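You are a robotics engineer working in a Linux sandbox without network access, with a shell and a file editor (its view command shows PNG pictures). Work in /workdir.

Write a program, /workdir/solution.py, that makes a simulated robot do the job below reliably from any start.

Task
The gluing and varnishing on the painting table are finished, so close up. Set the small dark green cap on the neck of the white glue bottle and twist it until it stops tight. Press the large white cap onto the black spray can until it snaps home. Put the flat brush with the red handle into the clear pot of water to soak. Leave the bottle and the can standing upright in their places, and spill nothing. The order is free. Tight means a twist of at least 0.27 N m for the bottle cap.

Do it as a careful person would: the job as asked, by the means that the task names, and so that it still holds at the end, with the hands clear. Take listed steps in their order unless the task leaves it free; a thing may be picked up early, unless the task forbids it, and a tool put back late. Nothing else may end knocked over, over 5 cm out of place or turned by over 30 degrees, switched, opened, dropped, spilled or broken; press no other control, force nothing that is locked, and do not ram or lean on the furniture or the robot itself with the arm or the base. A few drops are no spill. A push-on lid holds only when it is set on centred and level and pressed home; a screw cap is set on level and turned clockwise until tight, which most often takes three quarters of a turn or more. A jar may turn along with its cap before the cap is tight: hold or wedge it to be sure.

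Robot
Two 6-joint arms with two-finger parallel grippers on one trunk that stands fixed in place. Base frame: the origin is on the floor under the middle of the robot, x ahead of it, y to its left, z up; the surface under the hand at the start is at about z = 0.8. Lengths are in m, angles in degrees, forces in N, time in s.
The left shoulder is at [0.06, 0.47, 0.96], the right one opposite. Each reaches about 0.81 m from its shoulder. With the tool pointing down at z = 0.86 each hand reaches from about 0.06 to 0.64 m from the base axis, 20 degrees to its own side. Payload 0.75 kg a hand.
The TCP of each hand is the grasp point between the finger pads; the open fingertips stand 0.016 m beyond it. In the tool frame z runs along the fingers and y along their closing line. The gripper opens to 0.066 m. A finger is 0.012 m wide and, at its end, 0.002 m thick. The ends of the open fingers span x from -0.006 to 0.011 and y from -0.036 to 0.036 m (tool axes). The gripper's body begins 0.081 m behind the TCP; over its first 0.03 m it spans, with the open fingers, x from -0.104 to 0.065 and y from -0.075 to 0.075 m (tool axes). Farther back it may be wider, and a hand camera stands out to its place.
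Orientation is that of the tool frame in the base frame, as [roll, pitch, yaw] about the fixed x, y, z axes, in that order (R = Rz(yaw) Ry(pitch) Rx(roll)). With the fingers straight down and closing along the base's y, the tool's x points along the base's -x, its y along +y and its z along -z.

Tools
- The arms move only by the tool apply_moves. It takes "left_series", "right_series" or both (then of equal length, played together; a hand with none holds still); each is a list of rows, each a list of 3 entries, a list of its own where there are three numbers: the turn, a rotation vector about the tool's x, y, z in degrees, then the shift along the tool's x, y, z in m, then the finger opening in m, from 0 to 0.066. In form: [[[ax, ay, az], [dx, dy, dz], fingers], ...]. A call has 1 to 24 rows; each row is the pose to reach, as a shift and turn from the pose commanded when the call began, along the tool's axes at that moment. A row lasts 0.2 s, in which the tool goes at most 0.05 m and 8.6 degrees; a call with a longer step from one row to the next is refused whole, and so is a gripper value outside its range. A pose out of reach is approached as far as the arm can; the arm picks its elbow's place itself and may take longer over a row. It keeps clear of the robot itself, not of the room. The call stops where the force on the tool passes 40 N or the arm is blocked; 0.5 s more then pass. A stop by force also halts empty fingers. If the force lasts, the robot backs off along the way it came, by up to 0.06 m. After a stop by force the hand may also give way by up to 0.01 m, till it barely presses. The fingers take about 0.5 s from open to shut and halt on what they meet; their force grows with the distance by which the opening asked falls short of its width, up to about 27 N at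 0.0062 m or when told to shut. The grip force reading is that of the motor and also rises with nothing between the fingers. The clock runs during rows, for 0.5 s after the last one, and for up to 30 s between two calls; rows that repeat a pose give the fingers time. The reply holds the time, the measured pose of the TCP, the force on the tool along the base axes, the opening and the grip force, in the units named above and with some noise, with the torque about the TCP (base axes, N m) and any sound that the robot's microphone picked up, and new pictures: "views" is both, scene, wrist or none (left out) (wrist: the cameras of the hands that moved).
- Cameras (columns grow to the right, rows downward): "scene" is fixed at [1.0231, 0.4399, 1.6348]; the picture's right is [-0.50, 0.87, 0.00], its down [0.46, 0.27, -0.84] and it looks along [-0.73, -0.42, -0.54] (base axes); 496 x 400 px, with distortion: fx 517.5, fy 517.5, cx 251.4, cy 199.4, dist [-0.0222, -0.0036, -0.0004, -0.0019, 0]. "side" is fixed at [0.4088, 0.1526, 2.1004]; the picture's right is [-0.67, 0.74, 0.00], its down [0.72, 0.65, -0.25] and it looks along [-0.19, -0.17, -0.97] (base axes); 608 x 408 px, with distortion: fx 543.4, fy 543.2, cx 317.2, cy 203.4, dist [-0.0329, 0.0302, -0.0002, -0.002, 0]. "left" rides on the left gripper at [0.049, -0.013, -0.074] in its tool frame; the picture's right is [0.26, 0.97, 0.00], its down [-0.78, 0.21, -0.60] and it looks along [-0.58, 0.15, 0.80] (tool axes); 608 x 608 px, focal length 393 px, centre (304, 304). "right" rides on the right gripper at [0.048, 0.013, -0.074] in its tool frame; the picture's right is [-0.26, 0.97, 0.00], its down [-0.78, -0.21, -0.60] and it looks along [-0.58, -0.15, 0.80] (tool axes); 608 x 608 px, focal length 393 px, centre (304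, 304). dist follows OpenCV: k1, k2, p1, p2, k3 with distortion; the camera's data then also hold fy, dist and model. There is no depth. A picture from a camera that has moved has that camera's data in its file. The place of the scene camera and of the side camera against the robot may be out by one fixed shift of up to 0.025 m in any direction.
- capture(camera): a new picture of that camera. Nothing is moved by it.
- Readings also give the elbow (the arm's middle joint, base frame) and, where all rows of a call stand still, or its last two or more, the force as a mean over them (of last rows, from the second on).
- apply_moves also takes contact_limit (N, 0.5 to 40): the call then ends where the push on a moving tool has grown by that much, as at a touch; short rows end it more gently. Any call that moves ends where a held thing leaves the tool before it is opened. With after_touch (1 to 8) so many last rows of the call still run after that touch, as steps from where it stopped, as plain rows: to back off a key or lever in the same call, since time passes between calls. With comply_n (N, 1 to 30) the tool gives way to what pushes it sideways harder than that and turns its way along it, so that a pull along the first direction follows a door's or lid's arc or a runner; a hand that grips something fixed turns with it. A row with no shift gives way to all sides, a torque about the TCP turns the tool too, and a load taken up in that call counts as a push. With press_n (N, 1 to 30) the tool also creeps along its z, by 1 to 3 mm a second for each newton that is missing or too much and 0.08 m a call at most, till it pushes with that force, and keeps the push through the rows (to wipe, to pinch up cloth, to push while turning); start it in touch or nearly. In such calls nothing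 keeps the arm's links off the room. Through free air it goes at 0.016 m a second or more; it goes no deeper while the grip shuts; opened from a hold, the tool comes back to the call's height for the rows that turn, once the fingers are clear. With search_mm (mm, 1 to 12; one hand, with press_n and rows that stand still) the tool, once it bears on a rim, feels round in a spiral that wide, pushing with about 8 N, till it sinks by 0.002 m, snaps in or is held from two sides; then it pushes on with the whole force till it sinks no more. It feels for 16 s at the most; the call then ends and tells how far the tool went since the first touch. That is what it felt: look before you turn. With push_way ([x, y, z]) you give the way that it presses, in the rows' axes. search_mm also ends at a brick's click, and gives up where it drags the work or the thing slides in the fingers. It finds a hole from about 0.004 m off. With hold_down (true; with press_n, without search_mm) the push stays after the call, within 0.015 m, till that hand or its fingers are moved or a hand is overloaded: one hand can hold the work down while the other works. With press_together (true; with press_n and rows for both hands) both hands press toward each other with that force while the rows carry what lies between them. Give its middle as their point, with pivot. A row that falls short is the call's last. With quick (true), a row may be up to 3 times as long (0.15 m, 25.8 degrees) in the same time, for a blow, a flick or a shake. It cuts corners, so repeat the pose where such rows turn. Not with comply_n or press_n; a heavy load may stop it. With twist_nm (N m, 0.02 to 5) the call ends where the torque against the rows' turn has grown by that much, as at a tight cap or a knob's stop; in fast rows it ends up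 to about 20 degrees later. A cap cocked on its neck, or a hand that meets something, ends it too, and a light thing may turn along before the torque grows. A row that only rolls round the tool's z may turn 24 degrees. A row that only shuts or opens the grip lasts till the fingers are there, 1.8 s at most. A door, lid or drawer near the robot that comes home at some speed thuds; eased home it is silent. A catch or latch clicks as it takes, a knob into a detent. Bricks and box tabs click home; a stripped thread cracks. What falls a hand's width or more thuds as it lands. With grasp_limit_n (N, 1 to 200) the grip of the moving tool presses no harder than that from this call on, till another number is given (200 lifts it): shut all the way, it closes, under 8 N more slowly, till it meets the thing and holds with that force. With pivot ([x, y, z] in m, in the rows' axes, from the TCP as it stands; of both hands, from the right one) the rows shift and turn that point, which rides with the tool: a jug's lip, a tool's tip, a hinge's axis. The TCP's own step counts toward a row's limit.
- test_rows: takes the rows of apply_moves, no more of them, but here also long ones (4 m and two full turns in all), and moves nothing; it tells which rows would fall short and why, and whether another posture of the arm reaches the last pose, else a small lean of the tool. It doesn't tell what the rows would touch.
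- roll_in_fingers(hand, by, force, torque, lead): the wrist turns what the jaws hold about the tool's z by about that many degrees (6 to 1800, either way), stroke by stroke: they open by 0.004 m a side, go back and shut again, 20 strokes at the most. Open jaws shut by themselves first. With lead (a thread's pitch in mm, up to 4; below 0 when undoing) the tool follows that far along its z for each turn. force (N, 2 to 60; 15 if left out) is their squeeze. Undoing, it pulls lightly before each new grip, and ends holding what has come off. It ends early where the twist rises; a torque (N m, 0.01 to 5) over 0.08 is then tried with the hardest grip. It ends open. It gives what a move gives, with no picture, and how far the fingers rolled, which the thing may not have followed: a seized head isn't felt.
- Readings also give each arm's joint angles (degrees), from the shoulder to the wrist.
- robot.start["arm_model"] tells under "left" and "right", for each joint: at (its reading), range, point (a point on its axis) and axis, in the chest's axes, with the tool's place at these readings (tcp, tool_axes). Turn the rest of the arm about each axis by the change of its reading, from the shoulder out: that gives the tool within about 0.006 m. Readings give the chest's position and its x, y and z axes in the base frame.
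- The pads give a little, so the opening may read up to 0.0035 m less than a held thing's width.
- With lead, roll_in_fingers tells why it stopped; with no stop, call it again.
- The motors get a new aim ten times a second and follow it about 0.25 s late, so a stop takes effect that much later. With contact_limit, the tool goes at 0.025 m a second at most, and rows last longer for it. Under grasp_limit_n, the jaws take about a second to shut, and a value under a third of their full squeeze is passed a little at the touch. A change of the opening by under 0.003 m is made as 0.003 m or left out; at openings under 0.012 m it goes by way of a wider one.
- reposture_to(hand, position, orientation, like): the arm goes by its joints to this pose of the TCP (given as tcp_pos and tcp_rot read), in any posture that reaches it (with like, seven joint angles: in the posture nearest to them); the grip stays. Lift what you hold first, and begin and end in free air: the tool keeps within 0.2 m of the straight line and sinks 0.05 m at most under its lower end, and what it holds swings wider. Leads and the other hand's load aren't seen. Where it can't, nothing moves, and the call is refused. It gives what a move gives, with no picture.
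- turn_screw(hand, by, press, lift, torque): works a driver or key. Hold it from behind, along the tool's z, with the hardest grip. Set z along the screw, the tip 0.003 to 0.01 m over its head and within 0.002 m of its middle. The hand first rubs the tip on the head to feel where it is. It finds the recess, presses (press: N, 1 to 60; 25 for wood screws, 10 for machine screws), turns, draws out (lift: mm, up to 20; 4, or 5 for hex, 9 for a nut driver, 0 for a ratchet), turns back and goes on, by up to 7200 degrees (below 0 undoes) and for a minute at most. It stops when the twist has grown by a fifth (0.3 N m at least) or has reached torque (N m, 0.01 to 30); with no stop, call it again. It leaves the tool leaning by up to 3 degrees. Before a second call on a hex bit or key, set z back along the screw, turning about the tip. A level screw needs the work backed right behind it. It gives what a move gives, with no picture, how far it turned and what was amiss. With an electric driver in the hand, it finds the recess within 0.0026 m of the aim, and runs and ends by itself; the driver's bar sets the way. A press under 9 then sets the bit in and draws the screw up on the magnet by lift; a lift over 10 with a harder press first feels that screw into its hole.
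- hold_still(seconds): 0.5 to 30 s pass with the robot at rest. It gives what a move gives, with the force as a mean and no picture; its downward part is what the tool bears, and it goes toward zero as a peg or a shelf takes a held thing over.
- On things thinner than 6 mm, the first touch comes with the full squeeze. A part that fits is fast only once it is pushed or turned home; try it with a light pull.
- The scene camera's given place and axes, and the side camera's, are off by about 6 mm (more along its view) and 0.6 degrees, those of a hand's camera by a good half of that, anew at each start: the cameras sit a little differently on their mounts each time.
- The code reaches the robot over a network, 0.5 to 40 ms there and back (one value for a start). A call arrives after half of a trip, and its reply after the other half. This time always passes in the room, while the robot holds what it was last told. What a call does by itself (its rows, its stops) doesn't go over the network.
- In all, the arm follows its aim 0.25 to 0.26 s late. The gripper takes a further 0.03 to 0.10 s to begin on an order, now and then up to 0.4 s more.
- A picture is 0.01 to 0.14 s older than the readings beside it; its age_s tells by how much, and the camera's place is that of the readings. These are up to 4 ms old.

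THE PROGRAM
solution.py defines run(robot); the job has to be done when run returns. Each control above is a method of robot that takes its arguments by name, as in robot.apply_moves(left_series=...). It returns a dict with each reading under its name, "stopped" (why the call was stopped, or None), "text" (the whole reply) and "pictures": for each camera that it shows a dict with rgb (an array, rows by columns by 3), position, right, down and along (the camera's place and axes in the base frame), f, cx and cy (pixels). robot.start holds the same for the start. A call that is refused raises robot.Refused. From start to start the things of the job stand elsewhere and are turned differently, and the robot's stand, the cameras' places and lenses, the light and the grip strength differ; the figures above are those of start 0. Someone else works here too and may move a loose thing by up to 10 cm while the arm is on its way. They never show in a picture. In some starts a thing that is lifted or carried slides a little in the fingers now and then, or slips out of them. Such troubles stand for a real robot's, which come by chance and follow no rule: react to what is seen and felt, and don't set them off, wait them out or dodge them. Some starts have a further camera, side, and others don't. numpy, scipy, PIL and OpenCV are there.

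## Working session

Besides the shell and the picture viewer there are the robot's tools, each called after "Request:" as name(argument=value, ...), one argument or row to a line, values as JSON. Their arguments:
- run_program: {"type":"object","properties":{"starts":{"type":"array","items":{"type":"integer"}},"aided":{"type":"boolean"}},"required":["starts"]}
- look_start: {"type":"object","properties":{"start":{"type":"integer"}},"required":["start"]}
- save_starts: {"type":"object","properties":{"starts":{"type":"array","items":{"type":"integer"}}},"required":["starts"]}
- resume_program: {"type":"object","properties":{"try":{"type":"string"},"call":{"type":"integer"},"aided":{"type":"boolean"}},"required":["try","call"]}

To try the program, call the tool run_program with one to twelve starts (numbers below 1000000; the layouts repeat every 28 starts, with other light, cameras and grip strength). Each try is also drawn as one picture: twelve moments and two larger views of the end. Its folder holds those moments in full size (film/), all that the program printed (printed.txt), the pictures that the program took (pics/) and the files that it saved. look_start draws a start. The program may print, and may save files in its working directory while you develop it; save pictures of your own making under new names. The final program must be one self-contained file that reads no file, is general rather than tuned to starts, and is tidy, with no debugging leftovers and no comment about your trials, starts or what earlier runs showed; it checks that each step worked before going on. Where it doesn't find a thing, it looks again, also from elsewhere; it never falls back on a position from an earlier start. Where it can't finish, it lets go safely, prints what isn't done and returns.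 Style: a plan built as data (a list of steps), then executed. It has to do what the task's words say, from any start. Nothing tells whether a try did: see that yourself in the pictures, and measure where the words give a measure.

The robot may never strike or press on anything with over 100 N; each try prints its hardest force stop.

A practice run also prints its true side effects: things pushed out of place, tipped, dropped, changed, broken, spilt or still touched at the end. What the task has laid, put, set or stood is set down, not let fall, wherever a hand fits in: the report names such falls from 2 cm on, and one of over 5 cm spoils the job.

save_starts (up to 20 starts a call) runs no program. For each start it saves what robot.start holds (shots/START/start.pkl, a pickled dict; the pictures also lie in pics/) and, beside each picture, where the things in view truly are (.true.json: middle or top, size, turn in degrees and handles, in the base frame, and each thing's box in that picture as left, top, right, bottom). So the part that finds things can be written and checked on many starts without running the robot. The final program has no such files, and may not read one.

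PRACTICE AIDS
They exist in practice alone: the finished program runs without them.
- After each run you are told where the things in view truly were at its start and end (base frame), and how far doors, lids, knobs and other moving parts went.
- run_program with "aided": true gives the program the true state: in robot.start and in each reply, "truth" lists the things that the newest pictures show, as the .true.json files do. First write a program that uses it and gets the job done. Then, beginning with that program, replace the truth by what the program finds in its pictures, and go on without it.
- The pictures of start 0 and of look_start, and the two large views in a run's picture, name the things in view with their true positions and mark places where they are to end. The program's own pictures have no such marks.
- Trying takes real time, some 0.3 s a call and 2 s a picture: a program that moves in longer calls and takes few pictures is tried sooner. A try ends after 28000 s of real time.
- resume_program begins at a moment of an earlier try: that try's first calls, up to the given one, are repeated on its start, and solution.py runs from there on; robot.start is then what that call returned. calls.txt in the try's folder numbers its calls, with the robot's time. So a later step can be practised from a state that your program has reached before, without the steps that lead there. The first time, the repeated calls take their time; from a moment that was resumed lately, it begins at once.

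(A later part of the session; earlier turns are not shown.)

```bash
cd /workdir; python3 - <<'E'
import pickle, numpy as np, json
for s in range(40):
    d=pickle.load(open(f'shots/{s}/start.pkl','rb'))
    t=json.load(open(f'shots/{s}/pics/000_scene.true.json'))['things']
    print(s, list(d['pictures']), 'L',d['left_tcp_pos'],'R',d['right_tcp_pos'], 'chest', d['chest position'], 'scene',d['pictures']['scene']['position'], d['pictures']['scene']['rgb'].shape, d['pictures']['left']['f'], d['pictures']['left']['rgb'].shape)
    for x in t:
        if 'size' in x: print('     ',x['name'].ljust(14),x['centre'],x['size'],x['yaw'],x['tilt'],x['foot_top_z'])
        else: print('     ',x['name'].ljust(14),x['centre'])
E
```

```text
0 ['scene', 'right', 'left', 'side'] L [0.2814, 0.0718, 1.1159] R [0.2891, -0.2057, 1.1477] chest [0.0001, 0.0001, 0.9599] scene [1.0231 0.4399 1.6348] (400, 496, 3) 392.6 (608, 608, 3)
      glue bottle    [0.346, 0.194, 0.878] [0.054, 0.054, 0.157] 95.0 0 [0.8, 0.957]
      spray can      [0.325, -0.206, 0.905] [0.064, 0.064, 0.21] 14.0 0 [0.8, 1.01]
      small brush    [0.27, -0.053, 0.805] [0.192, 0.025, 0.01] -90.0 0 [0.8, 0.81]
      brush pot      [0.364, -0.086, 0.86] [0.094, 0.092, 0.12] -105.0 0 [0.8, 0.92]
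      spray nozzle   [0.325, -0.206, 1.022]
      bottle cap     [0.29, 0.13, 0.809] [0.03, 0.03, 0.018] -90.0 0 [0.8, 0.818]
      spray can cap  [0.31, -0.31, 0.827] [0.067, 0.066, 0.054] -90.0 0 [0.8, 0.854]
1 ['scene', 'right', 'left', 'side'] L [0.2581, 0.1327, 1.117] R [0.2591, -0.1304, 1.1164] chest [-0.0, 0.0001, 0.9599] scene [0.5811 0.3574 1.6044] (400, 496, 3) 392.6 (608, 608, 3)
      glue bottle    [0.396, 0.223, 0.878] [0.054, 0.054, 0.157] 85.0 0 [0.8, 0.957]
      spray can      [0.415, -0.164, 0.905] [0.064, 0.064, 0.21] -87.0 0 [0.8, 1.01]
      small brush    [0.321, -0.005, 0.805] [0.192, 0.025, 0.01] 90.0 0 [0.8, 0.81]
      brush pot      [0.404, 0.009, 0.86] [0.094, 0.092, 0.12] -3.0 0 [0.8, 0.92]
      spray nozzle   [0.415, -0.164, 1.022]
      bottle cap     [0.29, 0.18, 0.809] [0.03, 0.03, 0.018] -90.0 0 [0.8, 0.818]
      spray can cap  [0.31, -0.26, 0.827] [0.067, 0.066, 0.054] -90.0 0 [0.8, 0.854]
2 ['scene', 'right', 'left', 'side'] L [0.27, 0.1066, 1.1159] R [0.275, -0.0916, 1.1159] chest [-0.0, 0.0001, 0.9602] scene [ 0.4876 -0.445   1.6204] (400, 496, 3) 392.6 (608, 608, 3)
      glue bottle    [0.427, 0.229, 0.878] [0.054, 0.054, 0.157] 172.0 0 [0.8, 0.957]
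      spray can      [0.464, -0.196, 0.905] [0.064, 0.064, 0.21] 35.0 0 [0.8, 1.01]
      small brush    [0.31, 0.044, 0.805] [0.192, 0.025, 0.01] 71.0 0 [0.8, 0.81]
      brush pot      [0.435, 0.003, 0.86] [0.094, 0.092, 0.12] -16.0 0 [0.8, 0.92]
      spray nozzle   [0.464, -0.196, 1.022]
      bottle cap     [0.34, 0.18, 0.809] [0.03, 0.03, 0.018] -90.0 0 [0.8, 0.818]
      spray can cap  [0.36, -0.26, 0.827] [0.067, 0.066, 0.054] -90.0 0 [0.8, 0.854]
3 ['scene', 'right', 'left', 'side'] L [0.2824, 0.068, 1.1154] R [0.2987, -0.1895, 1.1507] chest [0.0, -0.0001, 0.9599] scene [0.5293 0.4485 1.4712] (400, 496, 3) 392.6 (608, 608, 3)
      glue bottle    [0.404, 0.104, 0.878] [0.054, 0.054, 0.157] 84.0 0 [0.8, 0.957]
      spray can      [0.46, -0.204, 0.905] [0.064, 0.064, 0.21] 50.0 0 [0.8, 1.01]
      small brush    [0.314, -0.14, 0.805] [0.192, 0.025, 0.01] 99.0 0 [0.8, 0.81]
      brush pot      [0.419, -0.064, 0.86] [0.094, 0.092, 0.12] -90.0 0 [0.8, 0.92]
      spray nozzle   [0.46, -0.204, 1.022]
      bottle cap     [0.34, 0.13, 0.809] [0.03, 0.03, 0.018] -90.0 0 [0.8, 0.818]
      spray can cap  [0.36, -0.31, 0.827] [0.067, 0.066, 0.054] -90.0 0 [0.8, 0.854]
4 ['scene', 'right', 'left', 'side'] L [0.2867, 0.0452, 1.1151] R [0.3325, -0.2539, 1.1167] chest [-0.0001, -0.0, 0.96] scene [ 0.6562 -0.6292  1.4213] (400, 496, 3) 392.6 (608, 608, 3)
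      glue bottle    [0.4, 0.054, 0.878] [0.054, 0.054, 0.157] -131.0 0 [0.8, 0.957]
      spray can      [0.468, -0.268, 0.905] [0.064, 0.064, 0.21] 172.0 0 [0.8, 1.01]
      small brush    [0.292, -0.032, 0.805] [0.192, 0.025, 0.01] -67.0 0 [0.8, 0.81]
      brush pot      [0.452, -0.129, 0.86] [0.094, 0.092, 0.12] -79.0 0 [0.8, 0.92]
      spray nozzle   [0.468, -0.268, 1.022]
      spray can cap  [0.36, -0.31, 0.827] [0.067, 0.066, 0.054] -90.0 0 [0.8, 0.854]
      bottle cap     [0.34, 0.13, 0.809] [0.03, 0.03, 0.018] -90.0 0 [0.8, 0.818]
5 ['scene', 'right', 'left', 'side'] L [0.2677, 0.1133, 1.1165] R [0.2763, -0.0887, 1.1157] chest [-0.0001, -0.0001, 0.96] scene [0.6215 0.4134 1.5636] (400, 496, 3) 392.6 (608, 608, 3)
      glue bottle    [0.424, 0.248, 0.878] [0.054, 0.054, 0.157] -2.0 0 [0.8, 0.957]
      spray can      [0.301, -0.168, 0.905] [0.064, 0.064, 0.21] 130.0 0 [0.8, 1.01]
      small brush    [0.356, 0.06, 0.805] [0.192, 0.025, 0.01] 179.0 0 [0.8, 0.81]
      brush pot      [0.413, -0.035, 0.86] [0.094, 0.092, 0.12] 14.0 0 [0.8, 0.92]
      spray nozzle   [0.301, -0.168, 1.022]
      bottle cap     [0.34, 0.18, 0.809] [0.03, 0.03, 0.018] -90.0 0 [0.8, 0.818]
      spray can cap  [0.36, -0.26, 0.827] [0.067, 0.066, 0.054] -90.0 0 [0.8, 0.854]
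6 ['scene', 'right', 'left', 'side'] L [0.2748, 0.0948, 1.115] R [0.2636, -0.1201, 1.1165] chest [-0.0001, -0.0, 0.9599] scene [0.6101 0.4287 1.5252] (400, 496, 3) 392.6 (608, 608, 3)
      glue bottle    [0.407, 0.226, 0.878] [0.054, 0.054, 0.157] -3.0 0 [0.8, 0.957]
      spray can      [0.401, -0.171, 0.905] [0.064, 0.064, 0.21] 129.0 0 [0.8, 1.01]
      small brush    [0.246, -0.034, 0.805] [0.192, 0.025, 0.01] -74.0 0 [0.8, 0.81]
      brush pot      [0.37, -0.042, 0.86] [0.094, 0.092, 0.12] 124.0 0 [0.8, 0.92]
      spray nozzle   [0.401, -0.171, 1.022]
      spray can cap  [0.31, -0.26, 0.827] [0.067, 0.066, 0.054] -90.0 0 [0.8, 0.854]
      bottle cap     [0.29, 0.18, 0.809] [0.03, 0.03, 0.018] -90.0 0 [0.8, 0.818]
7 ['scene', 'right', 'left', 'side'] L [0.2861, 0.0508, 1.116] R [0.3041, -0.1821, 1.1167] chest [-0.0001, 0.0001, 0.96] scene [0.9698 0.4085 1.7617] (400, 496, 3) 392.6 (608, 608, 3)
      glue bottle    [0.417, 0.104, 0.878] [0.054, 0.054, 0.157] 108.0 0 [0.8, 0.957]
      spray can      [0.46, -0.264, 0.905] [0.064, 0.064, 0.21] -170.0 0 [0.8, 1.01]
      small brush    [0.369, -0.005, 0.805] [0.192, 0.025, 0.01] 10.0 0 [0.8, 0.81]
      brush pot      [0.426, -0.129, 0.86] [0.094, 0.092, 0.12] -170.0 0 [0.8, 0.92]
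      spray nozzle   [0.46, -0.264, 1.022]
      spray can cap  [0.36, -0.31, 0.827] [0.067, 0.066, 0.054] -90.0 0 [0.8, 0.854]
      bottle cap     [0.34, 0.13, 0.809] [0.03, 0.03, 0.018] -90.0 0 [0.8, 0.818]
8 ['scene', 'right', 'left', 'side'] L [0.2752, 0.0931, 1.1153] R [0.2632, -0.1216, 1.1164] chest [0.0001, 0.0, 0.9599] scene [ 0.4401 -0.6378  1.3951] (400, 496, 3) 392.6 (608, 608, 3)
      glue bottle    [0.391, 0.112, 0.878] [0.054, 0.054, 0.157] -96.0 0 [0.8, 0.957]
      spray can      [0.463, -0.127, 0.905] [0.064, 0.064, 0.21] -136.0 0 [0.8, 1.01]
      small brush    [0.321, -0.095, 0.805] [0.192, 0.025, 0.01] -110.0 0 [0.8, 0.81]
      brush pot      [0.446, -0.002, 0.86] [0.094, 0.092, 0.12] 99.0 0 [0.8, 0.92]
      spray nozzle   [0.463, -0.127, 1.022]
      bottle cap     [0.34, 0.18, 0.809] [0.03, 0.03, 0.018] -90.0 0 [0.8, 0.818]
      spray can cap  [0.36, -0.26, 0.827] [0.067, 0.066, 0.054] -90.0 0 [0.8, 0.854]
9 ['scene', 'right', 'left', 'side'] L [0.2845, 0.0573, 1.1152] R [0.2997, -0.1889, 1.117] chest [0.0001, 0.0, 0.9601] scene [0.8686 0.154  1.547 ] (400, 496, 3) 392.6 (608, 608, 3)
      glue bottle    [0.509, 0.113, 0.878] [0.054, 0.054, 0.157] 15.0 0 [0.8, 0.957]
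      spray can      [0.516, -0.231, 0.905] [0.064, 0.064, 0.21] 49.0 0 [0.8, 1.01]
      small brush    [0.333, -0.093, 0.805] [0.192, 0.025, 0.01] -84.0 0 [0.8, 0.81]
      brush pot      [0.473, -0.041, 0.86] [0.094, 0.092, 0.12] -121.0 0 [0.8, 0.92]
      spray nozzle   [0.516, -0.231, 1.022]
      spray can cap  [0.41, -0.26, 0.827] [0.067, 0.066, 0.054] -90.0 0 [0.8, 0.854]
      bottle cap     [0.39, 0.18, 0.809] [0.03, 0.03, 0.018] -90.0 0 [0.8, 0.818]
10 ['scene', 'right', 'left', 'side'] L [0.2722, 0.1017, 1.1165] R [0.2674, -0.1125, 1.1162] chest [-0.0001, -0.0, 0.96] scene [0.3095 0.5845 1.5057] (400, 496, 3) 392.6 (608, 608, 3)
      glue bottle    [0.459, 0.201, 0.878] [0.054, 0.054, 0.157] 26.0 0 [0.8, 0.957]
      spray can      [0.451, -0.19, 0.905] [0.064, 0.064, 0.21] 46.0 0 [0.8, 1.01]
      small brush    [0.276, -0.118, 0.805] [0.192, 0.025, 0.01] 81.0 0 [0.8, 0.81]
      brush pot      [0.384, 0.086, 0.86] [0.094, 0.092, 0.12] -95.0 0 [0.8, 0.92]
      spray nozzle   [0.451, -0.19, 1.022]
      spray can cap  [0.36, -0.21, 0.827] [0.067, 0.066, 0.054] -90.0 0 [0.8, 0.854]
      bottle cap     [0.34, 0.23, 0.809] [0.03, 0.03, 0.018] -90.0 0 [0.8, 0.818]
11 ['scene', 'right', 'left', 'side'] L [0.274, 0.0966, 1.1157] R [0.2579, -0.131, 1.1173] chest [0.0001, -0.0002, 0.96] scene [0.5269 0.5821 1.4008] (400, 496, 3) 392.6 (608, 608, 3)
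      glue bottle    [0.355, 0.193, 0.878] [0.054, 0.054, 0.157] 19.0 0 [0.8, 0.957]
      spray can      [0.413, -0.203, 0.905] [0.064, 0.064, 0.21] -23.0 0 [0.8, 1.01]
      small brush    [0.278, -0.104, 0.805] [0.192, 0.025, 0.01] 73.0 0 [0.8, 0.81]
      brush pot      [0.392, 0.005, 0.86] [0.094, 0.092, 0.12] -116.0 0 [0.8, 0.92]
      spray nozzle   [0.413, -0.203, 1.022]
      spray can cap  [0.31, -0.26, 0.827] [0.067, 0.066, 0.054] -90.0 0 [0.8, 0.854]
      bottle cap     [0.29, 0.18, 0.809] [0.03, 0.03, 0.018] -90.0 0 [0.8, 0.818]
12 ['scene', 'right', 'left', 'side'] L [0.2782, 0.0831, 1.1159] R [0.3082, -0.1744, 1.1168] chest [-0.0001, 0.0001, 0.9601] scene [ 0.7241 -0.644   1.816 ] (400, 496, 3) 392.6 (608, 608, 3)
      glue bottle    [0.404, 0.094, 0.878] [0.054, 0.054, 0.157] -108.0 0 [0.8, 0.957]
      spray can      [0.329, -0.202, 0.905] [0.064, 0.064, 0.21] 162.0 0 [0.8, 1.01]
      small brush    [0.297, -0.027, 0.805] [0.192, 0.025, 0.01] 63.0 0 [0.8, 0.81]
      brush pot      [0.446, -0.036, 0.86] [0.094, 0.092, 0.12] 3.0 0 [0.8, 0.92]
      spray nozzle   [0.329, -0.202, 1.022]
      bottle cap     [0.34, 0.13, 0.809] [0.03, 0.03, 0.018] -90.0 0 [0.8, 0.818]
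      spray can cap  [0.36, -0.31, 0.827] [0.067, 0.066, 0.054] -90.0 0 [0.8, 0.854]
13 ['scene', 'right', 'left', 'side'] L [0.2728, 0.0995, 1.1159] R [0.2632, -0.1215, 1.1166] chest [-0.0, -0.0001, 0.96] scene [ 0.2851 -0.724   1.4075] (400, 496, 3) 392.6 (608, 608, 3)
      glue bottle    [0.473, 0.139, 0.878] [0.054, 0.054, 0.157] -62.0 0 [0.8, 0.957]
      spray can      [0.517, -0.267, 0.905] [0.064, 0.064, 0.21] -41.0 0 [0.8, 1.01]
      small brush    [0.377, -0.033, 0.805] [0.192, 0.025, 0.01] 96.0 0 [0.8, 0.81]
      brush pot      [0.48, -0.024, 0.86] [0.094, 0.092, 0.12] -160.0 0 [0.8, 0.92]
      spray nozzle   [0.517, -0.267, 1.022]
      bottle cap     [0.39, 0.13, 0.809] [0.03, 0.03, 0.018] -90.0 0 [0.8, 0.818]
      spray can cap  [0.41, -0.31, 0.827] [0.067, 0.066, 0.054] -90.0 0 [0.8, 0.854]
14 ['scene', 'right', 'left', 'side'] L [0.397, 0.4707, 1.1361] R [0.3092, -0.1729, 1.1408] chest [-0.0, 0.0, 0.9599] scene [0.717  0.5905 1.5268] (400, 496, 3) 392.6 (608, 608, 3)
      glue bottle    [0.413, 0.069, 0.878] [0.054, 0.054, 0.157] 42.0 0 [0.8, 0.957]
      spray can      [0.315, -0.202, 0.905] [0.064, 0.064, 0.21] -3.0 0 [0.8, 1.01]
      small brush    [0.279, -0.055, 0.805] [0.192, 0.025, 0.01] 84.0 0 [0.8, 0.81]
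      brush pot      [0.388, -0.039, 0.86] [0.094, 0.092, 0.12] 105.0 0 [0.8, 0.92]
      spray nozzle   [0.315, -0.202, 1.022]
      spray can cap  [0.31, -0.31, 0.827] [0.067, 0.066, 0.054] -90.0 0 [0.8, 0.854]
15 ['scene', 'right', 'left', 'side'] L [0.2835, 0.0636, 1.1153] R [0.297, -0.1935, 1.1166] chest [-0.0001, 0.0002, 0.96] scene [0.7519 0.5306 1.8448] (400, 496, 3) 392.6 (608, 608, 3)
      glue bottle    [0.414, 0.191, 0.878] [0.054, 0.054, 0.157] -122.0 0 [0.8, 0.957]
      spray can      [0.394, -0.207, 0.905] [0.064, 0.064, 0.21] 86.0 0 [0.8, 1.01]
      small brush    [0.243, -0.078, 0.805] [0.192, 0.025, 0.01] -87.0 0 [0.8, 0.81]
      brush pot      [0.362, -0.04, 0.86] [0.094, 0.092, 0.12] 64.0 0 [0.8, 0.92]
      spray nozzle   [0.394, -0.207, 1.022]
      spray can cap  [0.31, -0.26, 0.827] [0.067, 0.066, 0.054] -90.0 0 [0.8, 0.854]
      bottle cap     [0.29, 0.18, 0.809] [0.03, 0.03, 0.018] -90.0 0 [0.8, 0.818]
16 ['scene', 'right', 'left', 'side'] L [0.2641, 0.1195, 1.1168] R [0.2806, -0.0753, 1.1159] chest [-0.0, 0.0001, 0.9602] scene [0.6825 0.4455 1.4335] (400, 496, 3) 392.6 (608, 608, 3)
      glue bottle    [0.408, 0.155, 0.878] [0.054, 0.054, 0.157] 143.0 0 [0.8, 0.957]
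      spray can      [0.306, -0.098, 0.905] [0.064, 0.064, 0.21] 33.0 0 [0.8, 1.01]
      small brush    [0.292, 0.112, 0.805] [0.192, 0.025, 0.01] 94.0 0 [0.8, 0.81]
      brush pot      [0.443, -0.001, 0.86] [0.094, 0.092, 0.12] -5.0 0 [0.8, 0.92]
      spray nozzle   [0.306, -0.098, 1.022]
      spray can cap  [0.36, -0.21, 0.827] [0.067, 0.066, 0.054] -90.0 0 [0.8, 0.854]
      bottle cap     [0.34, 0.23, 0.809] [0.03, 0.03, 0.018] -90.0 0 [0.8, 0.818]
17 ['scene', 'right', 'left', 'side'] L [0.2782, 0.085, 1.1163] R [0.2575, -0.1332, 1.1164] chest [-0.0, -0.0001, 0.9602] scene [1.0347 0.414  1.6265] (400, 496, 3) 392.6 (608, 608, 3)
      glue bottle    [0.394, 0.174, 0.878] [0.054, 0.054, 0.157] 144.0 0 [0.8, 0.957]
      spray can      [0.381, -0.137, 0.905] [0.064, 0.064, 0.21] 122.0 0 [0.8, 1.01]
      small brush    [0.249, -0.15, 0.805] [0.192, 0.025, 0.01] -69.0 0 [0.8, 0.81]
      brush pot      [0.385, -0.001, 0.86] [0.094, 0.092, 0.12] -15.0 0 [0.8, 0.92]
      spray nozzle   [0.381, -0.137, 1.022]
      bottle cap     [0.29, 0.13, 0.809] [0.03, 0.03, 0.018] -90.0 0 [0.8, 0.818]
      spray can cap  [0.31, -0.31, 0.827] [0.067, 0.066, 0.054] -90.0 0 [0.8, 0.854]
18 ['scene', 'right', 'left', 'side'] L [0.2812, 0.0722, 1.116] R [0.2967, -0.1942, 1.1167] chest [-0.0, -0.0001, 0.9598] scene [ 0.6166 -0.4352  1.617 ] (400, 496, 3) 392.6 (608, 608, 3)
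      glue bottle    [0.477, 0.208, 0.878] [0.054, 0.054, 0.157] 145.0 0 [0.8, 0.957]
      spray can      [0.508, -0.228, 0.905] [0.064, 0.064, 0.21] 54.0 0 [0.8, 1.01]
      small brush    [0.347, -0.024, 0.805] [0.192, 0.025, 0.01] 94.0 0 [0.8, 0.81]
      brush pot      [0.459, -0.08, 0.86] [0.094, 0.092, 0.12] 106.0 0 [0.8, 0.92]
      spray nozzle   [0.508, -0.228, 1.022]
      spray can cap  [0.41, -0.31, 0.827] [0.067, 0.066, 0.054] -90.0 0 [0.8, 0.854]
      bottle cap     [0.39, 0.13, 0.809] [0.03, 0.03, 0.018] -90.0 0 [0.8, 0.818]
19 ['scene', 'right', 'left', 'side'] L [0.2841, 0.0611, 1.1153] R [0.2865, -0.2086, 1.1171] chest [-0.0, -0.0001, 0.96] scene [ 0.863  -0.0423  1.4884] (400, 496, 3) 392.6 (608, 608, 3)
      glue bottle    [0.484, 0.021, 0.878] [0.054, 0.054, 0.157] -132.0 0 [0.8, 0.957]
      spray can      [0.387, -0.221, 0.905] [0.064, 0.064, 0.21] 23.0 0 [0.8, 1.01]
      small brush    [0.313, -0.068, 0.805] [0.192, 0.025, 0.01] -99.0 0 [0.8, 0.81]
      brush pot      [0.472, -0.097, 0.86] [0.094, 0.092, 0.12] -148.0 0 [0.8, 0.92]
      spray nozzle   [0.387, -0.221, 1.022]
      bottle cap     [0.39, 0.13, 0.809] [0.03, 0.03, 0.018] -90.0 0 [0.8, 0.818]
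      spray can cap  [0.41, -0.31, 0.827] [0.067, 0.066, 0.054] -90.0 0 [0.8, 0.854]
20 ['scene', 'right', 'left', 'side'] L [0.2622, 0.1237, 1.1167] R [0.3016, -0.1861, 1.1168] chest [-0.0001, -0.0001, 0.9601] scene [1.0138 0.5561 1.6491] (400, 496, 3) 392.6 (608, 608, 3)
      glue bottle    [0.457, 0.194, 0.878] [0.054, 0.054, 0.157] -48.0 0 [0.8, 0.957]
      spray can      [0.459, -0.193, 0.905] [0.064, 0.064, 0.21] 5.0 0 [0.8, 1.01]
      small brush    [0.311, -0.117, 0.805] [0.192, 0.025, 0.01] 53.0 0 [0.8, 0.81]
      brush pot      [0.454, -0.002, 0.86] [0.094, 0.092, 0.12] 72.0 0 [0.8, 0.92]
      spray nozzle   [0.459, -0.193, 1.022]
      spray can cap  [0.36, -0.26, 0.827] [0.067, 0.066, 0.054] -90.0 0 [0.8, 0.854]
      bottle cap     [0.34, 0.18, 0.809] [0.03, 0.03, 0.018] -90.0 0 [0.8, 0.818]
21 ['scene', 'right', 'left', 'side'] L [0.327, 0.2614, 1.1174] R [0.2809, -0.0743, 1.1157] chest [-0.0001, -0.0, 0.9601] scene [0.8214 0.5872 1.8426] (400, 496, 3) 392.6 (608, 608, 3)
      glue bottle    [0.42, 0.261, 0.878] [0.054, 0.054, 0.157] -51.0 0 [0.8, 0.957]
      spray can      [0.394, -0.049, 0.905] [0.064, 0.064, 0.21] 99.0 0 [0.8, 1.01]
      small brush    [0.267, 0.023, 0.805] [0.192, 0.025, 0.01] -102.0 0 [0.8, 0.81]
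      brush pot      [0.434, 0.117, 0.86] [0.094, 0.092, 0.12] -127.0 0 [0.8, 0.92]
      spray nozzle   [0.394, -0.049, 1.022]
      bottle cap     [0.34, 0.23, 0.809] [0.03, 0.03, 0.018] -90.0 0 [0.8, 0.818]
      spray can cap  [0.36, -0.21, 0.827] [0.067, 0.066, 0.054] -90.0 0 [0.8, 0.854]
22 ['scene', 'right', 'left', 'side'] L [0.264, 0.1208, 1.1159] R [0.2608, -0.1262, 1.1168] chest [0.0, 0.0001, 0.9601] scene [ 0.5521 -0.7012  1.8178] (400, 496, 3) 392.6 (608, 608, 3)
      glue bottle    [0.395, 0.199, 0.878] [0.054, 0.054, 0.157] -148.0 0 [0.8, 0.957]
      spray can      [0.282, -0.17, 0.905] [0.064, 0.064, 0.21] -90.0 0 [0.8, 1.01]
      small brush    [0.244, 0.031, 0.805] [0.192, 0.025, 0.01] 101.0 0 [0.8, 0.81]
      brush pot      [0.364, 0.014, 0.86] [0.094, 0.092, 0.12] -13.0 0 [0.8, 0.92]
      spray nozzle   [0.282, -0.17, 1.022]
      bottle cap     [0.29, 0.18, 0.809] [0.03, 0.03, 0.018] -90.0 0 [0.8, 0.818]
      spray can cap  [0.31, -0.26, 0.827] [0.067, 0.066, 0.054] -90.0 0 [0.8, 0.854]
23 ['scene', 'right', 'left', 'side'] L [0.2827, 0.0671, 1.1158] R [0.2825, -0.2143, 1.1604] chest [-0.0, -0.0001, 0.9602] scene [0.8383 0.4009 1.892 ] (400, 496, 3) 392.6 (608, 608, 3)
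      glue bottle    [0.43, 0.081, 0.878] [0.054, 0.054, 0.157] 84.0 0 [0.8, 0.957]
      spray can      [0.466, -0.232, 0.905] [0.064, 0.064, 0.21] -168.0 0 [0.8, 1.01]
      small brush    [0.286, -0.073, 0.805] [0.192, 0.025, 0.01] 118.0 0 [0.8, 0.81]
      brush pot      [0.441, -0.108, 0.86] [0.094, 0.092, 0.12] -152.0 0 [0.8, 0.92]
      spray nozzle   [0.466, -0.232, 1.022]
      bottle cap     [0.34, 0.18, 0.809] [0.03, 0.03, 0.018] -90.0 0 [0.8, 0.818]
      spray can cap  [0.36, -0.26, 0.827] [0.067, 0.066, 0.054] -90.0 0 [0.8, 0.854]
24 ['scene', 'right', 'left', 'side'] L [0.3297, 0.2578, 1.1173] R [0.2769, -0.0874, 1.1158] chest [-0.0001, -0.0, 0.9601] scene [ 0.7464 -0.3932  1.4512] (400, 496, 3) 392.6 (608, 608, 3)
      glue bottle    [0.47, 0.273, 0.878] [0.054, 0.054, 0.157] -98.0 0 [0.8, 0.957]
      spray can      [0.449, -0.132, 0.905] [0.064, 0.064, 0.21] 12.0 0 [0.8, 1.01]
      small brush    [0.276, 0.167, 0.805] [0.192, 0.025, 0.01] 95.0 0 [0.8, 0.81]
      brush pot      [0.374, 0.012, 0.86] [0.094, 0.092, 0.12] -61.0 0 [0.8, 0.92]
      spray nozzle   [0.449, -0.132, 1.022]
      spray can cap  [0.36, -0.16, 0.827] [0.067, 0.066, 0.054] -90.0 0 [0.8, 0.854]
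      bottle cap     [0.34, 0.28, 0.809] [0.03, 0.03, 0.018] -90.0 0 [0.8, 0.818]
25 ['scene', 'right', 'left', 'side'] L [0.2612, 0.1259, 1.1173] R [0.26, -0.1281, 1.117] chest [-0.0, -0.0002, 0.9599] scene [0.7724 0.4617 1.9116] (400, 496, 3) 392.6 (608, 608, 3)
      glue bottle    [0.419, 0.208, 0.878] [0.054, 0.054, 0.157] -30.0 0 [0.8, 0.957]
      spray can      [0.381, -0.153, 0.905] [0.064, 0.064, 0.21] 68.0 0 [0.8, 1.01]
      small brush    [0.314, 0.046, 0.805] [0.192, 0.025, 0.01] -53.0 0 [0.8, 0.81]
      brush pot      [0.454, 0.002, 0.86] [0.094, 0.092, 0.12] -98.0 1 [0.8, 0.921]
      spray nozzle   [0.381, -0.153, 1.022]
      bottle cap     [0.34, 0.18, 0.809] [0.03, 0.03, 0.018] -90.0 0 [0.8, 0.818]
      spray can cap  [0.36, -0.26, 0.827] [0.067, 0.066, 0.054] -90.0 0 [0.8, 0.854]
26 ['scene', 'right', 'left', 'side'] L [0.2677, 0.1129, 1.1162] R [0.2704, -0.1035, 1.1157] chest [0.0001, 0.0002, 0.9602] scene [0.802  0.505  1.8773] (400, 496, 3) 392.6 (608, 608, 3)
      glue bottle    [0.36, 0.246, 0.878] [0.054, 0.054, 0.157] -67.0 0 [0.8, 0.957]
      spray can      [0.388, -0.163, 0.905] [0.064, 0.064, 0.21] -156.0 0 [0.8, 1.01]
      small brush    [0.261, 0.135, 0.805] [0.192, 0.025, 0.01] -82.0 0 [0.8, 0.81]
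      brush pot      [0.405, -0.004, 0.86] [0.094, 0.092, 0.12] 118.0 0 [0.8, 0.92]
      spray nozzle   [0.388, -0.163, 1.022]
      bottle cap     [0.34, 0.18, 0.809] [0.03, 0.03, 0.018] -90.0 0 [0.8, 0.818]
      spray can cap  [0.36, -0.26, 0.827] [0.067, 0.066, 0.054] -90.0 0 [0.8, 0.854]
27 ['scene', 'right', 'left', 'side'] L [0.2735, 0.0981, 1.1162] R [0.3107, -0.1711, 1.1164] chest [-0.0, -0.0, 0.9598] scene [ 0.2225 -0.99    1.5709] (400, 496, 3) 392.6 (608, 608, 3)
      glue bottle    [0.409, 0.252, 0.878] [0.054, 0.054, 0.157] -137.0 0 [0.8, 0.957]
      spray can      [0.415, -0.23, 0.905] [0.064, 0.064, 0.21] -10.0 0 [0.8, 1.01]
      small brush    [0.261, -0.044, 0.805] [0.192, 0.025, 0.01] 101.0 0 [0.8, 0.81]
      brush pot      [0.38, -0.029, 0.86] [0.094, 0.092, 0.12] 46.0 0 [0.8, 0.92]
      spray nozzle   [0.415, -0.23, 1.022]
      spray can cap  [0.31, -0.26, 0.827] [0.067, 0.066, 0.054] -90.0 0 [0.8, 0.854]
      bottle cap     [0.29, 0.18, 0.809] [0.03, 0.03, 0.018] -90.0 0 [0.8, 0.818]
28 ['scene', 'right', 'left', 'side'] L [0.274, 0.0957, 1.1165] R [0.3069, -0.1779, 1.1165] chest [-0.0001, -0.0, 0.96] scene [0.8872 0.3436 1.8328] (400, 496, 3) 392.6 (608, 608, 3)
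      glue bottle    [0.346, 0.194, 0.878] [0.054, 0.054, 0.157] 95.0 0 [0.8, 0.957]
      spray can      [0.325, -0.206, 0.905] [0.064, 0.064, 0.21] 14.0 0 [0.8, 1.01]
      small brush    [0.27, -0.053, 0.805] [0.192, 0.025, 0.01] -90.0 0 [0.8, 0.81]
      brush pot      [0.364, -0.086, 0.86] [0.094, 0.092, 0.12] -105.0 0 [0.8, 0.92]
      spray nozzle   [0.325, -0.206, 1.022]
      bottle cap     [0.29, 0.13, 0.809] [0.03, 0.03, 0.018] -90.0 0 [0.8, 0.818]
      spray can cap  [0.31, -0.31, 0.827] [0.067, 0.066, 0.054] -90.0 0 [0.8, 0.854]
29 ['scene', 'right', 'left', 'side'] L [0.2591, 0.1306, 1.1164] R [0.2631, -0.1232, 1.1164] chest [0.0, 0.0001, 0.9599] scene [0.6574 0.3169 1.58  ] (400, 496, 3) 392.6 (608, 608, 3)
      glue bottle    [0.396, 0.223, 0.878] [0.054, 0.054, 0.157] 85.0 0 [0.8, 0.957]
      spray can      [0.415, -0.164, 0.905] [0.064, 0.064, 0.21] -87.0 0 [0.8, 1.01]
      small brush    [0.321, -0.005, 0.805] [0.192, 0.025, 0.01] 90.0 0 [0.8, 0.81]
      brush pot      [0.404, 0.009, 0.86] [0.094, 0.092, 0.12] -3.0 0 [0.8, 0.92]
      spray nozzle   [0.415, -0.164, 1.022]
      bottle cap     [0.29, 0.18, 0.809] [0.03, 0.03, 0.018] -90.0 0 [0.8, 0.818]
      spray can cap  [0.31, -0.26, 0.827] [0.067, 0.066, 0.054] -90.0 0 [0.8, 0.854]
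30 ['scene', 'right', 'left', 'side'] L [0.2716, 0.1024, 1.116] R [0.271, -0.1031, 1.1161] chest [0.0002, -0.0001, 0.9601] scene [ 0.7317 -0.3025  1.5843] (400, 496, 3) 392.6 (608, 608, 3)
      glue bottle    [0.427, 0.229, 0.878] [0.054, 0.054, 0.157] 172.0 0 [0.8, 0.957]
      spray can      [0.464, -0.196, 0.905] [0.064, 0.064, 0.21] 35.0 0 [0.8, 1.01]
      small brush    [0.31, 0.044, 0.805] [0.192, 0.025, 0.01] 71.0 0 [0.8, 0.81]
      brush pot      [0.435, 0.003, 0.86] [0.094, 0.092, 0.12] -16.0 0 [0.8, 0.92]
      spray nozzle   [0.464, -0.196, 1.022]
      bottle cap     [0.34, 0.18, 0.809] [0.03, 0.03, 0.018] -90.0 0 [0.8, 0.818]
      spray can cap  [0.36, -0.26, 0.827] [0.067, 0.066, 0.054] -90.0 0 [0.8, 0.854]
31 ['scene', 'right', 'left', 'side'] L [0.2867, 0.0464, 1.115] R [0.302, -0.1847, 1.1404] chest [-0.0, -0.0002, 0.96] scene [ 0.6136 -0.5013  1.5337] (400, 496, 3) 392.6 (608, 608, 3)
      glue bottle    [0.404, 0.104, 0.878] [0.054, 0.054, 0.157] 84.0 0 [0.8, 0.957]
      spray can      [0.46, -0.204, 0.905] [0.064, 0.064, 0.21] 50.0 0 [0.8, 1.01]
      small brush    [0.314, -0.14, 0.805] [0.192, 0.025, 0.01] 99.0 0 [0.8, 0.81]
      brush pot      [0.419, -0.064, 0.86] [0.094, 0.092, 0.12] -90.0 0 [0.8, 0.92]
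      spray nozzle   [0.46, -0.204, 1.022]
      bottle cap     [0.34, 0.13, 0.809] [0.03, 0.03, 0.018] -90.0 0 [0.8, 0.818]
      spray can cap  [0.36, -0.31, 0.827] [0.067, 0.066, 0.054] -90.0 0 [0.8, 0.854]
32 ['scene', 'right', 'left', 'side'] L [0.3972, 0.4708, 1.1345] R [0.2858, -0.2098, 1.1383] chest [-0.0001, 0.0001, 0.96] scene [0.6919 0.7107 1.4849] (400, 496, 3) 392.6 (608, 608, 3)
      glue bottle    [0.4, 0.054, 0.878] [0.054, 0.054, 0.157] -131.0 0 [0.8, 0.957]
      spray can      [0.468, -0.268, 0.905] [0.064, 0.064, 0.21] 172.0 0 [0.8, 1.01]
      small brush    [0.292, -0.032, 0.805] [0.192, 0.025, 0.01] -67.0 0 [0.8, 0.81]
      brush pot      [0.452, -0.129, 0.86] [0.094, 0.092, 0.12] -79.0 0 [0.8, 0.92]
      spray nozzle   [0.468, -0.268, 1.022]
      spray can cap  [0.36, -0.31, 0.827] [0.067, 0.066, 0.054] -90.0 0 [0.8, 0.854]
33 ['scene', 'right', 'left', 'side'] L [0.2711, 0.1041, 1.1161] R [0.2636, -0.1205, 1.1165] chest [-0.0, 0.0001, 0.9598] scene [0.6525 0.2274 1.6466] (400, 496, 3) 392.6 (608, 608, 3)
      glue bottle    [0.424, 0.248, 0.878] [0.054, 0.054, 0.157] -2.0 0 [0.8, 0.957]
      spray can      [0.301, -0.168, 0.905] [0.064, 0.064, 0.21] 130.0 0 [0.8, 1.01]
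      small brush    [0.356, 0.06, 0.805] [0.192, 0.025, 0.01] 179.0 0 [0.8, 0.81]
      brush pot      [0.413, -0.035, 0.86] [0.094, 0.092, 0.12] 14.0 0 [0.8, 0.92]
      spray nozzle   [0.301, -0.168, 1.022]
      bottle cap     [0.34, 0.18, 0.809] [0.03, 0.03, 0.018] -90.0 0 [0.8, 0.818]
      spray can cap  [0.36, -0.26, 0.827] [0.067, 0.066, 0.054] -90.0 0 [0.8, 0.854]
34 ['scene', 'right', 'left', 'side'] L [0.2734, 0.0979, 1.1153] R [0.3136, -0.1653, 1.1164] chest [-0.0, 0.0, 0.9603] scene [0.364  0.9558 1.5516] (400, 496, 3) 392.6 (608, 608, 3)
      glue bottle    [0.407, 0.226, 0.878] [0.054, 0.054, 0.157] -3.0 0 [0.8, 0.957]
      spray can      [0.401, -0.171, 0.905] [0.064, 0.064, 0.21] 129.0 0 [0.8, 1.01]
      small brush    [0.246, -0.034, 0.805] [0.192, 0.025, 0.01] -74.0 0 [0.8, 0.81]
      brush pot      [0.37, -0.042, 0.86] [0.094, 0.092, 0.12] 124.0 0 [0.8, 0.92]
      spray nozzle   [0.401, -0.171, 1.022]
      spray can cap  [0.31, -0.26, 0.827] [0.067, 0.066, 0.054] -90.0 0 [0.8, 0.854]
      bottle cap     [0.29, 0.18, 0.809] [0.03, 0.03, 0.018] -90.0 0 [0.8, 0.818]
35 ['scene', 'right', 'left', 'side'] L [0.2856, 0.0533, 1.1161] R [0.3284, -0.2591, 1.1173] chest [0.0001, 0.0001, 0.96] scene [0.8705 0.0395 1.5123] (400, 496, 3) 392.6 (608, 608, 3)
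      glue bottle    [0.417, 0.104, 0.878] [0.054, 0.054, 0.157] 108.0 0 [0.8, 0.957]
      spray can      [0.46, -0.264, 0.905] [0.064, 0.064, 0.21] -170.0 0 [0.8, 1.01]
      small brush    [0.369, -0.005, 0.805] [0.192, 0.025, 0.01] 10.0 0 [0.8, 0.81]
      brush pot      [0.426, -0.129, 0.86] [0.094, 0.092, 0.12] -170.0 0 [0.8, 0.92]
      spray nozzle   [0.46, -0.264, 1.022]
      spray can cap  [0.36, -0.31, 0.827] [0.067, 0.066, 0.054] -90.0 0 [0.8, 0.854]
      bottle cap     [0.34, 0.13, 0.809] [0.03, 0.03, 0.018] -90.0 0 [0.8, 0.818]
36 ['scene', 'right', 'left', 'side'] L [0.2816, 0.0726, 1.1154] R [0.2585, -0.1317, 1.1426] chest [0.0001, 0.0001, 0.96] scene [ 0.6755 -0.2747  1.5955] (400, 496, 3) 392.6 (608, 608, 3)
      glue bottle    [0.391, 0.112, 0.878] [0.054, 0.054, 0.157] -96.0 0 [0.8, 0.957]
      spray can      [0.463, -0.127, 0.905] [0.064, 0.064, 0.21] -136.0 0 [0.8, 1.01]
      small brush    [0.321, -0.095, 0.805] [0.192, 0.025, 0.01] -110.0 0 [0.8, 0.81]
      brush pot      [0.446, -0.002, 0.86] [0.094, 0.092, 0.12] 99.0 0 [0.8, 0.92]
      spray nozzle   [0.463, -0.127, 1.022]
      bottle cap     [0.34, 0.18, 0.809] [0.03, 0.03, 0.018] -90.0 0 [0.8, 0.818]
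      spray can cap  [0.36, -0.26, 0.827] [0.067, 0.066, 0.054] -90.0 0 [0.8, 0.854]
37 ['scene', 'right', 'left', 'side'] L [0.2851, 0.0535, 1.1153] R [0.2618, -0.1255, 1.1168] chest [-0.0001, 0.0001, 0.9601] scene [0.7169 0.2869 1.6017] (400, 496, 3) 392.6 (608, 608, 3)
      glue bottle    [0.509, 0.113, 0.878] [0.054, 0.054, 0.157] 15.0 0 [0.8, 0.957]
      spray can      [0.516, -0.231, 0.905] [0.064, 0.064, 0.21] 49.0 0 [0.8, 1.01]
      small brush    [0.333, -0.093, 0.805] [0.192, 0.025, 0.01] -84.0 0 [0.8, 0.81]
      brush pot      [0.473, -0.041, 0.86] [0.094, 0.092, 0.12] -121.0 0 [0.8, 0.92]
      spray nozzle   [0.516, -0.231, 1.022]
      bottle cap     [0.39, 0.18, 0.809] [0.03, 0.03, 0.018] -90.0 0 [0.8, 0.818]
      spray can cap  [0.41, -0.26, 0.827] [0.067, 0.066, 0.054] -90.0 0 [0.8, 0.854]
38 ['scene', 'right', 'left', 'side'] L [0.2737, 0.0975, 1.1411] R [0.2776, -0.084, 1.1159] chest [0.0001, -0.0001, 0.9598] scene [ 0.7287 -0.4982  1.3994] (400, 496, 3) 392.6 (608, 608, 3)
      glue bottle    [0.459, 0.201, 0.878] [0.054, 0.054, 0.157] 26.0 0 [0.8, 0.957]
      spray can      [0.451, -0.19, 0.905] [0.064, 0.064, 0.21] 46.0 0 [0.8, 1.01]
      small brush    [0.276, -0.118, 0.805] [0.192, 0.025, 0.01] 81.0 0 [0.8, 0.81]
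      brush pot      [0.384, 0.086, 0.86] [0.094, 0.092, 0.12] -95.0 0 [0.8, 0.92]
      spray nozzle   [0.451, -0.19, 1.022]
      spray can cap  [0.36, -0.21, 0.827] [0.067, 0.066, 0.054] -90.0 0 [0.8, 0.854]
      bottle cap     [0.34, 0.23, 0.809] [0.03, 0.03, 0.018] -90.0 0 [0.8, 0.818]
39 ['scene', 'right', 'left', 'side'] L [0.2788, 0.0812, 1.1159] R [0.3122, -0.1668, 1.1164] chest [-0.0, -0.0002, 0.96] scene [0.4571 0.3855 1.6368] (400, 496, 3) 392.6 (608, 608, 3)
      glue bottle    [0.355, 0.193, 0.878] [0.054, 0.054, 0.157] 19.0 0 [0.8, 0.957]
      spray can      [0.413, -0.203, 0.905] [0.064, 0.064, 0.21] -23.0 0 [0.8, 1.01]
      small brush    [0.278, -0.104, 0.805] [0.192, 0.025, 0.01] 73.0 0 [0.8, 0.81]
      brush pot      [0.392, 0.005, 0.86] [0.094, 0.092, 0.12] -116.0 0 [0.8, 0.92]
      spray nozzle   [0.413, -0.203, 1.022]
      spray can cap  [0.31, -0.26, 0.827] [0.067, 0.066, 0.054] -90.0 0 [0.8, 0.854]
      bottle cap     [0.29, 0.18, 0.809] [0.03, 0.03, 0.018] -90.0 0 [0.8, 0.818]
```

```bash
cd /workdir; mkdir -p dev view; cat > dev/montage.py <<'E'
import sys, cv2, numpy as np
def montage(files, out, cols, w=None, labels=None):
    ims=[cv2.imread(f) if isinstance(f,str) else f for f in files]
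    if w: ims=[cv2.resize(i,(w,int(i.shape[0]*w/i.shape[1])),interpolation=cv2.INTER_AREA if w<i.shape[1] else cv2.INTER_CUBIC) for i in ims]
    H=max(i.shape[0] for i in ims); W=max(i.shape[1] for i in ims)
    rows=(len(ims)+cols-1)//cols
    M=np.zeros((rows*H,cols*W,3),np.uint8)
    for k,i in enumerate(ims):
        r,c=divmod(k,cols); M[r*H:r*H+i.shape[0],c*W:c*W+i.shape[1]]=i
        if labels: cv2.putText(M,str(labels[k]),(c*W+4,r*H+16),0,0.55,(0,255,255),2)
    cv2.imwrite(out,M)
E
python3 - <<'E'
import sys; sys.path.insert(0,'dev')
from montage import montage
S=range(12)
montage([f'shots/{s}/pics/000_scene.png' for s in S],'view/m_scene.png',4,labels=list(S))
montage([f'shots/{s}/pics/000_right.png' for s in S],'view/m_right.png',4,w=480,labels=list(S))
montage([f'shots/{s}/pics/000_left.png' for s in S],'view/m_left.png',4,w=480,labels=list(S))
E
```

```text
(no output)
```

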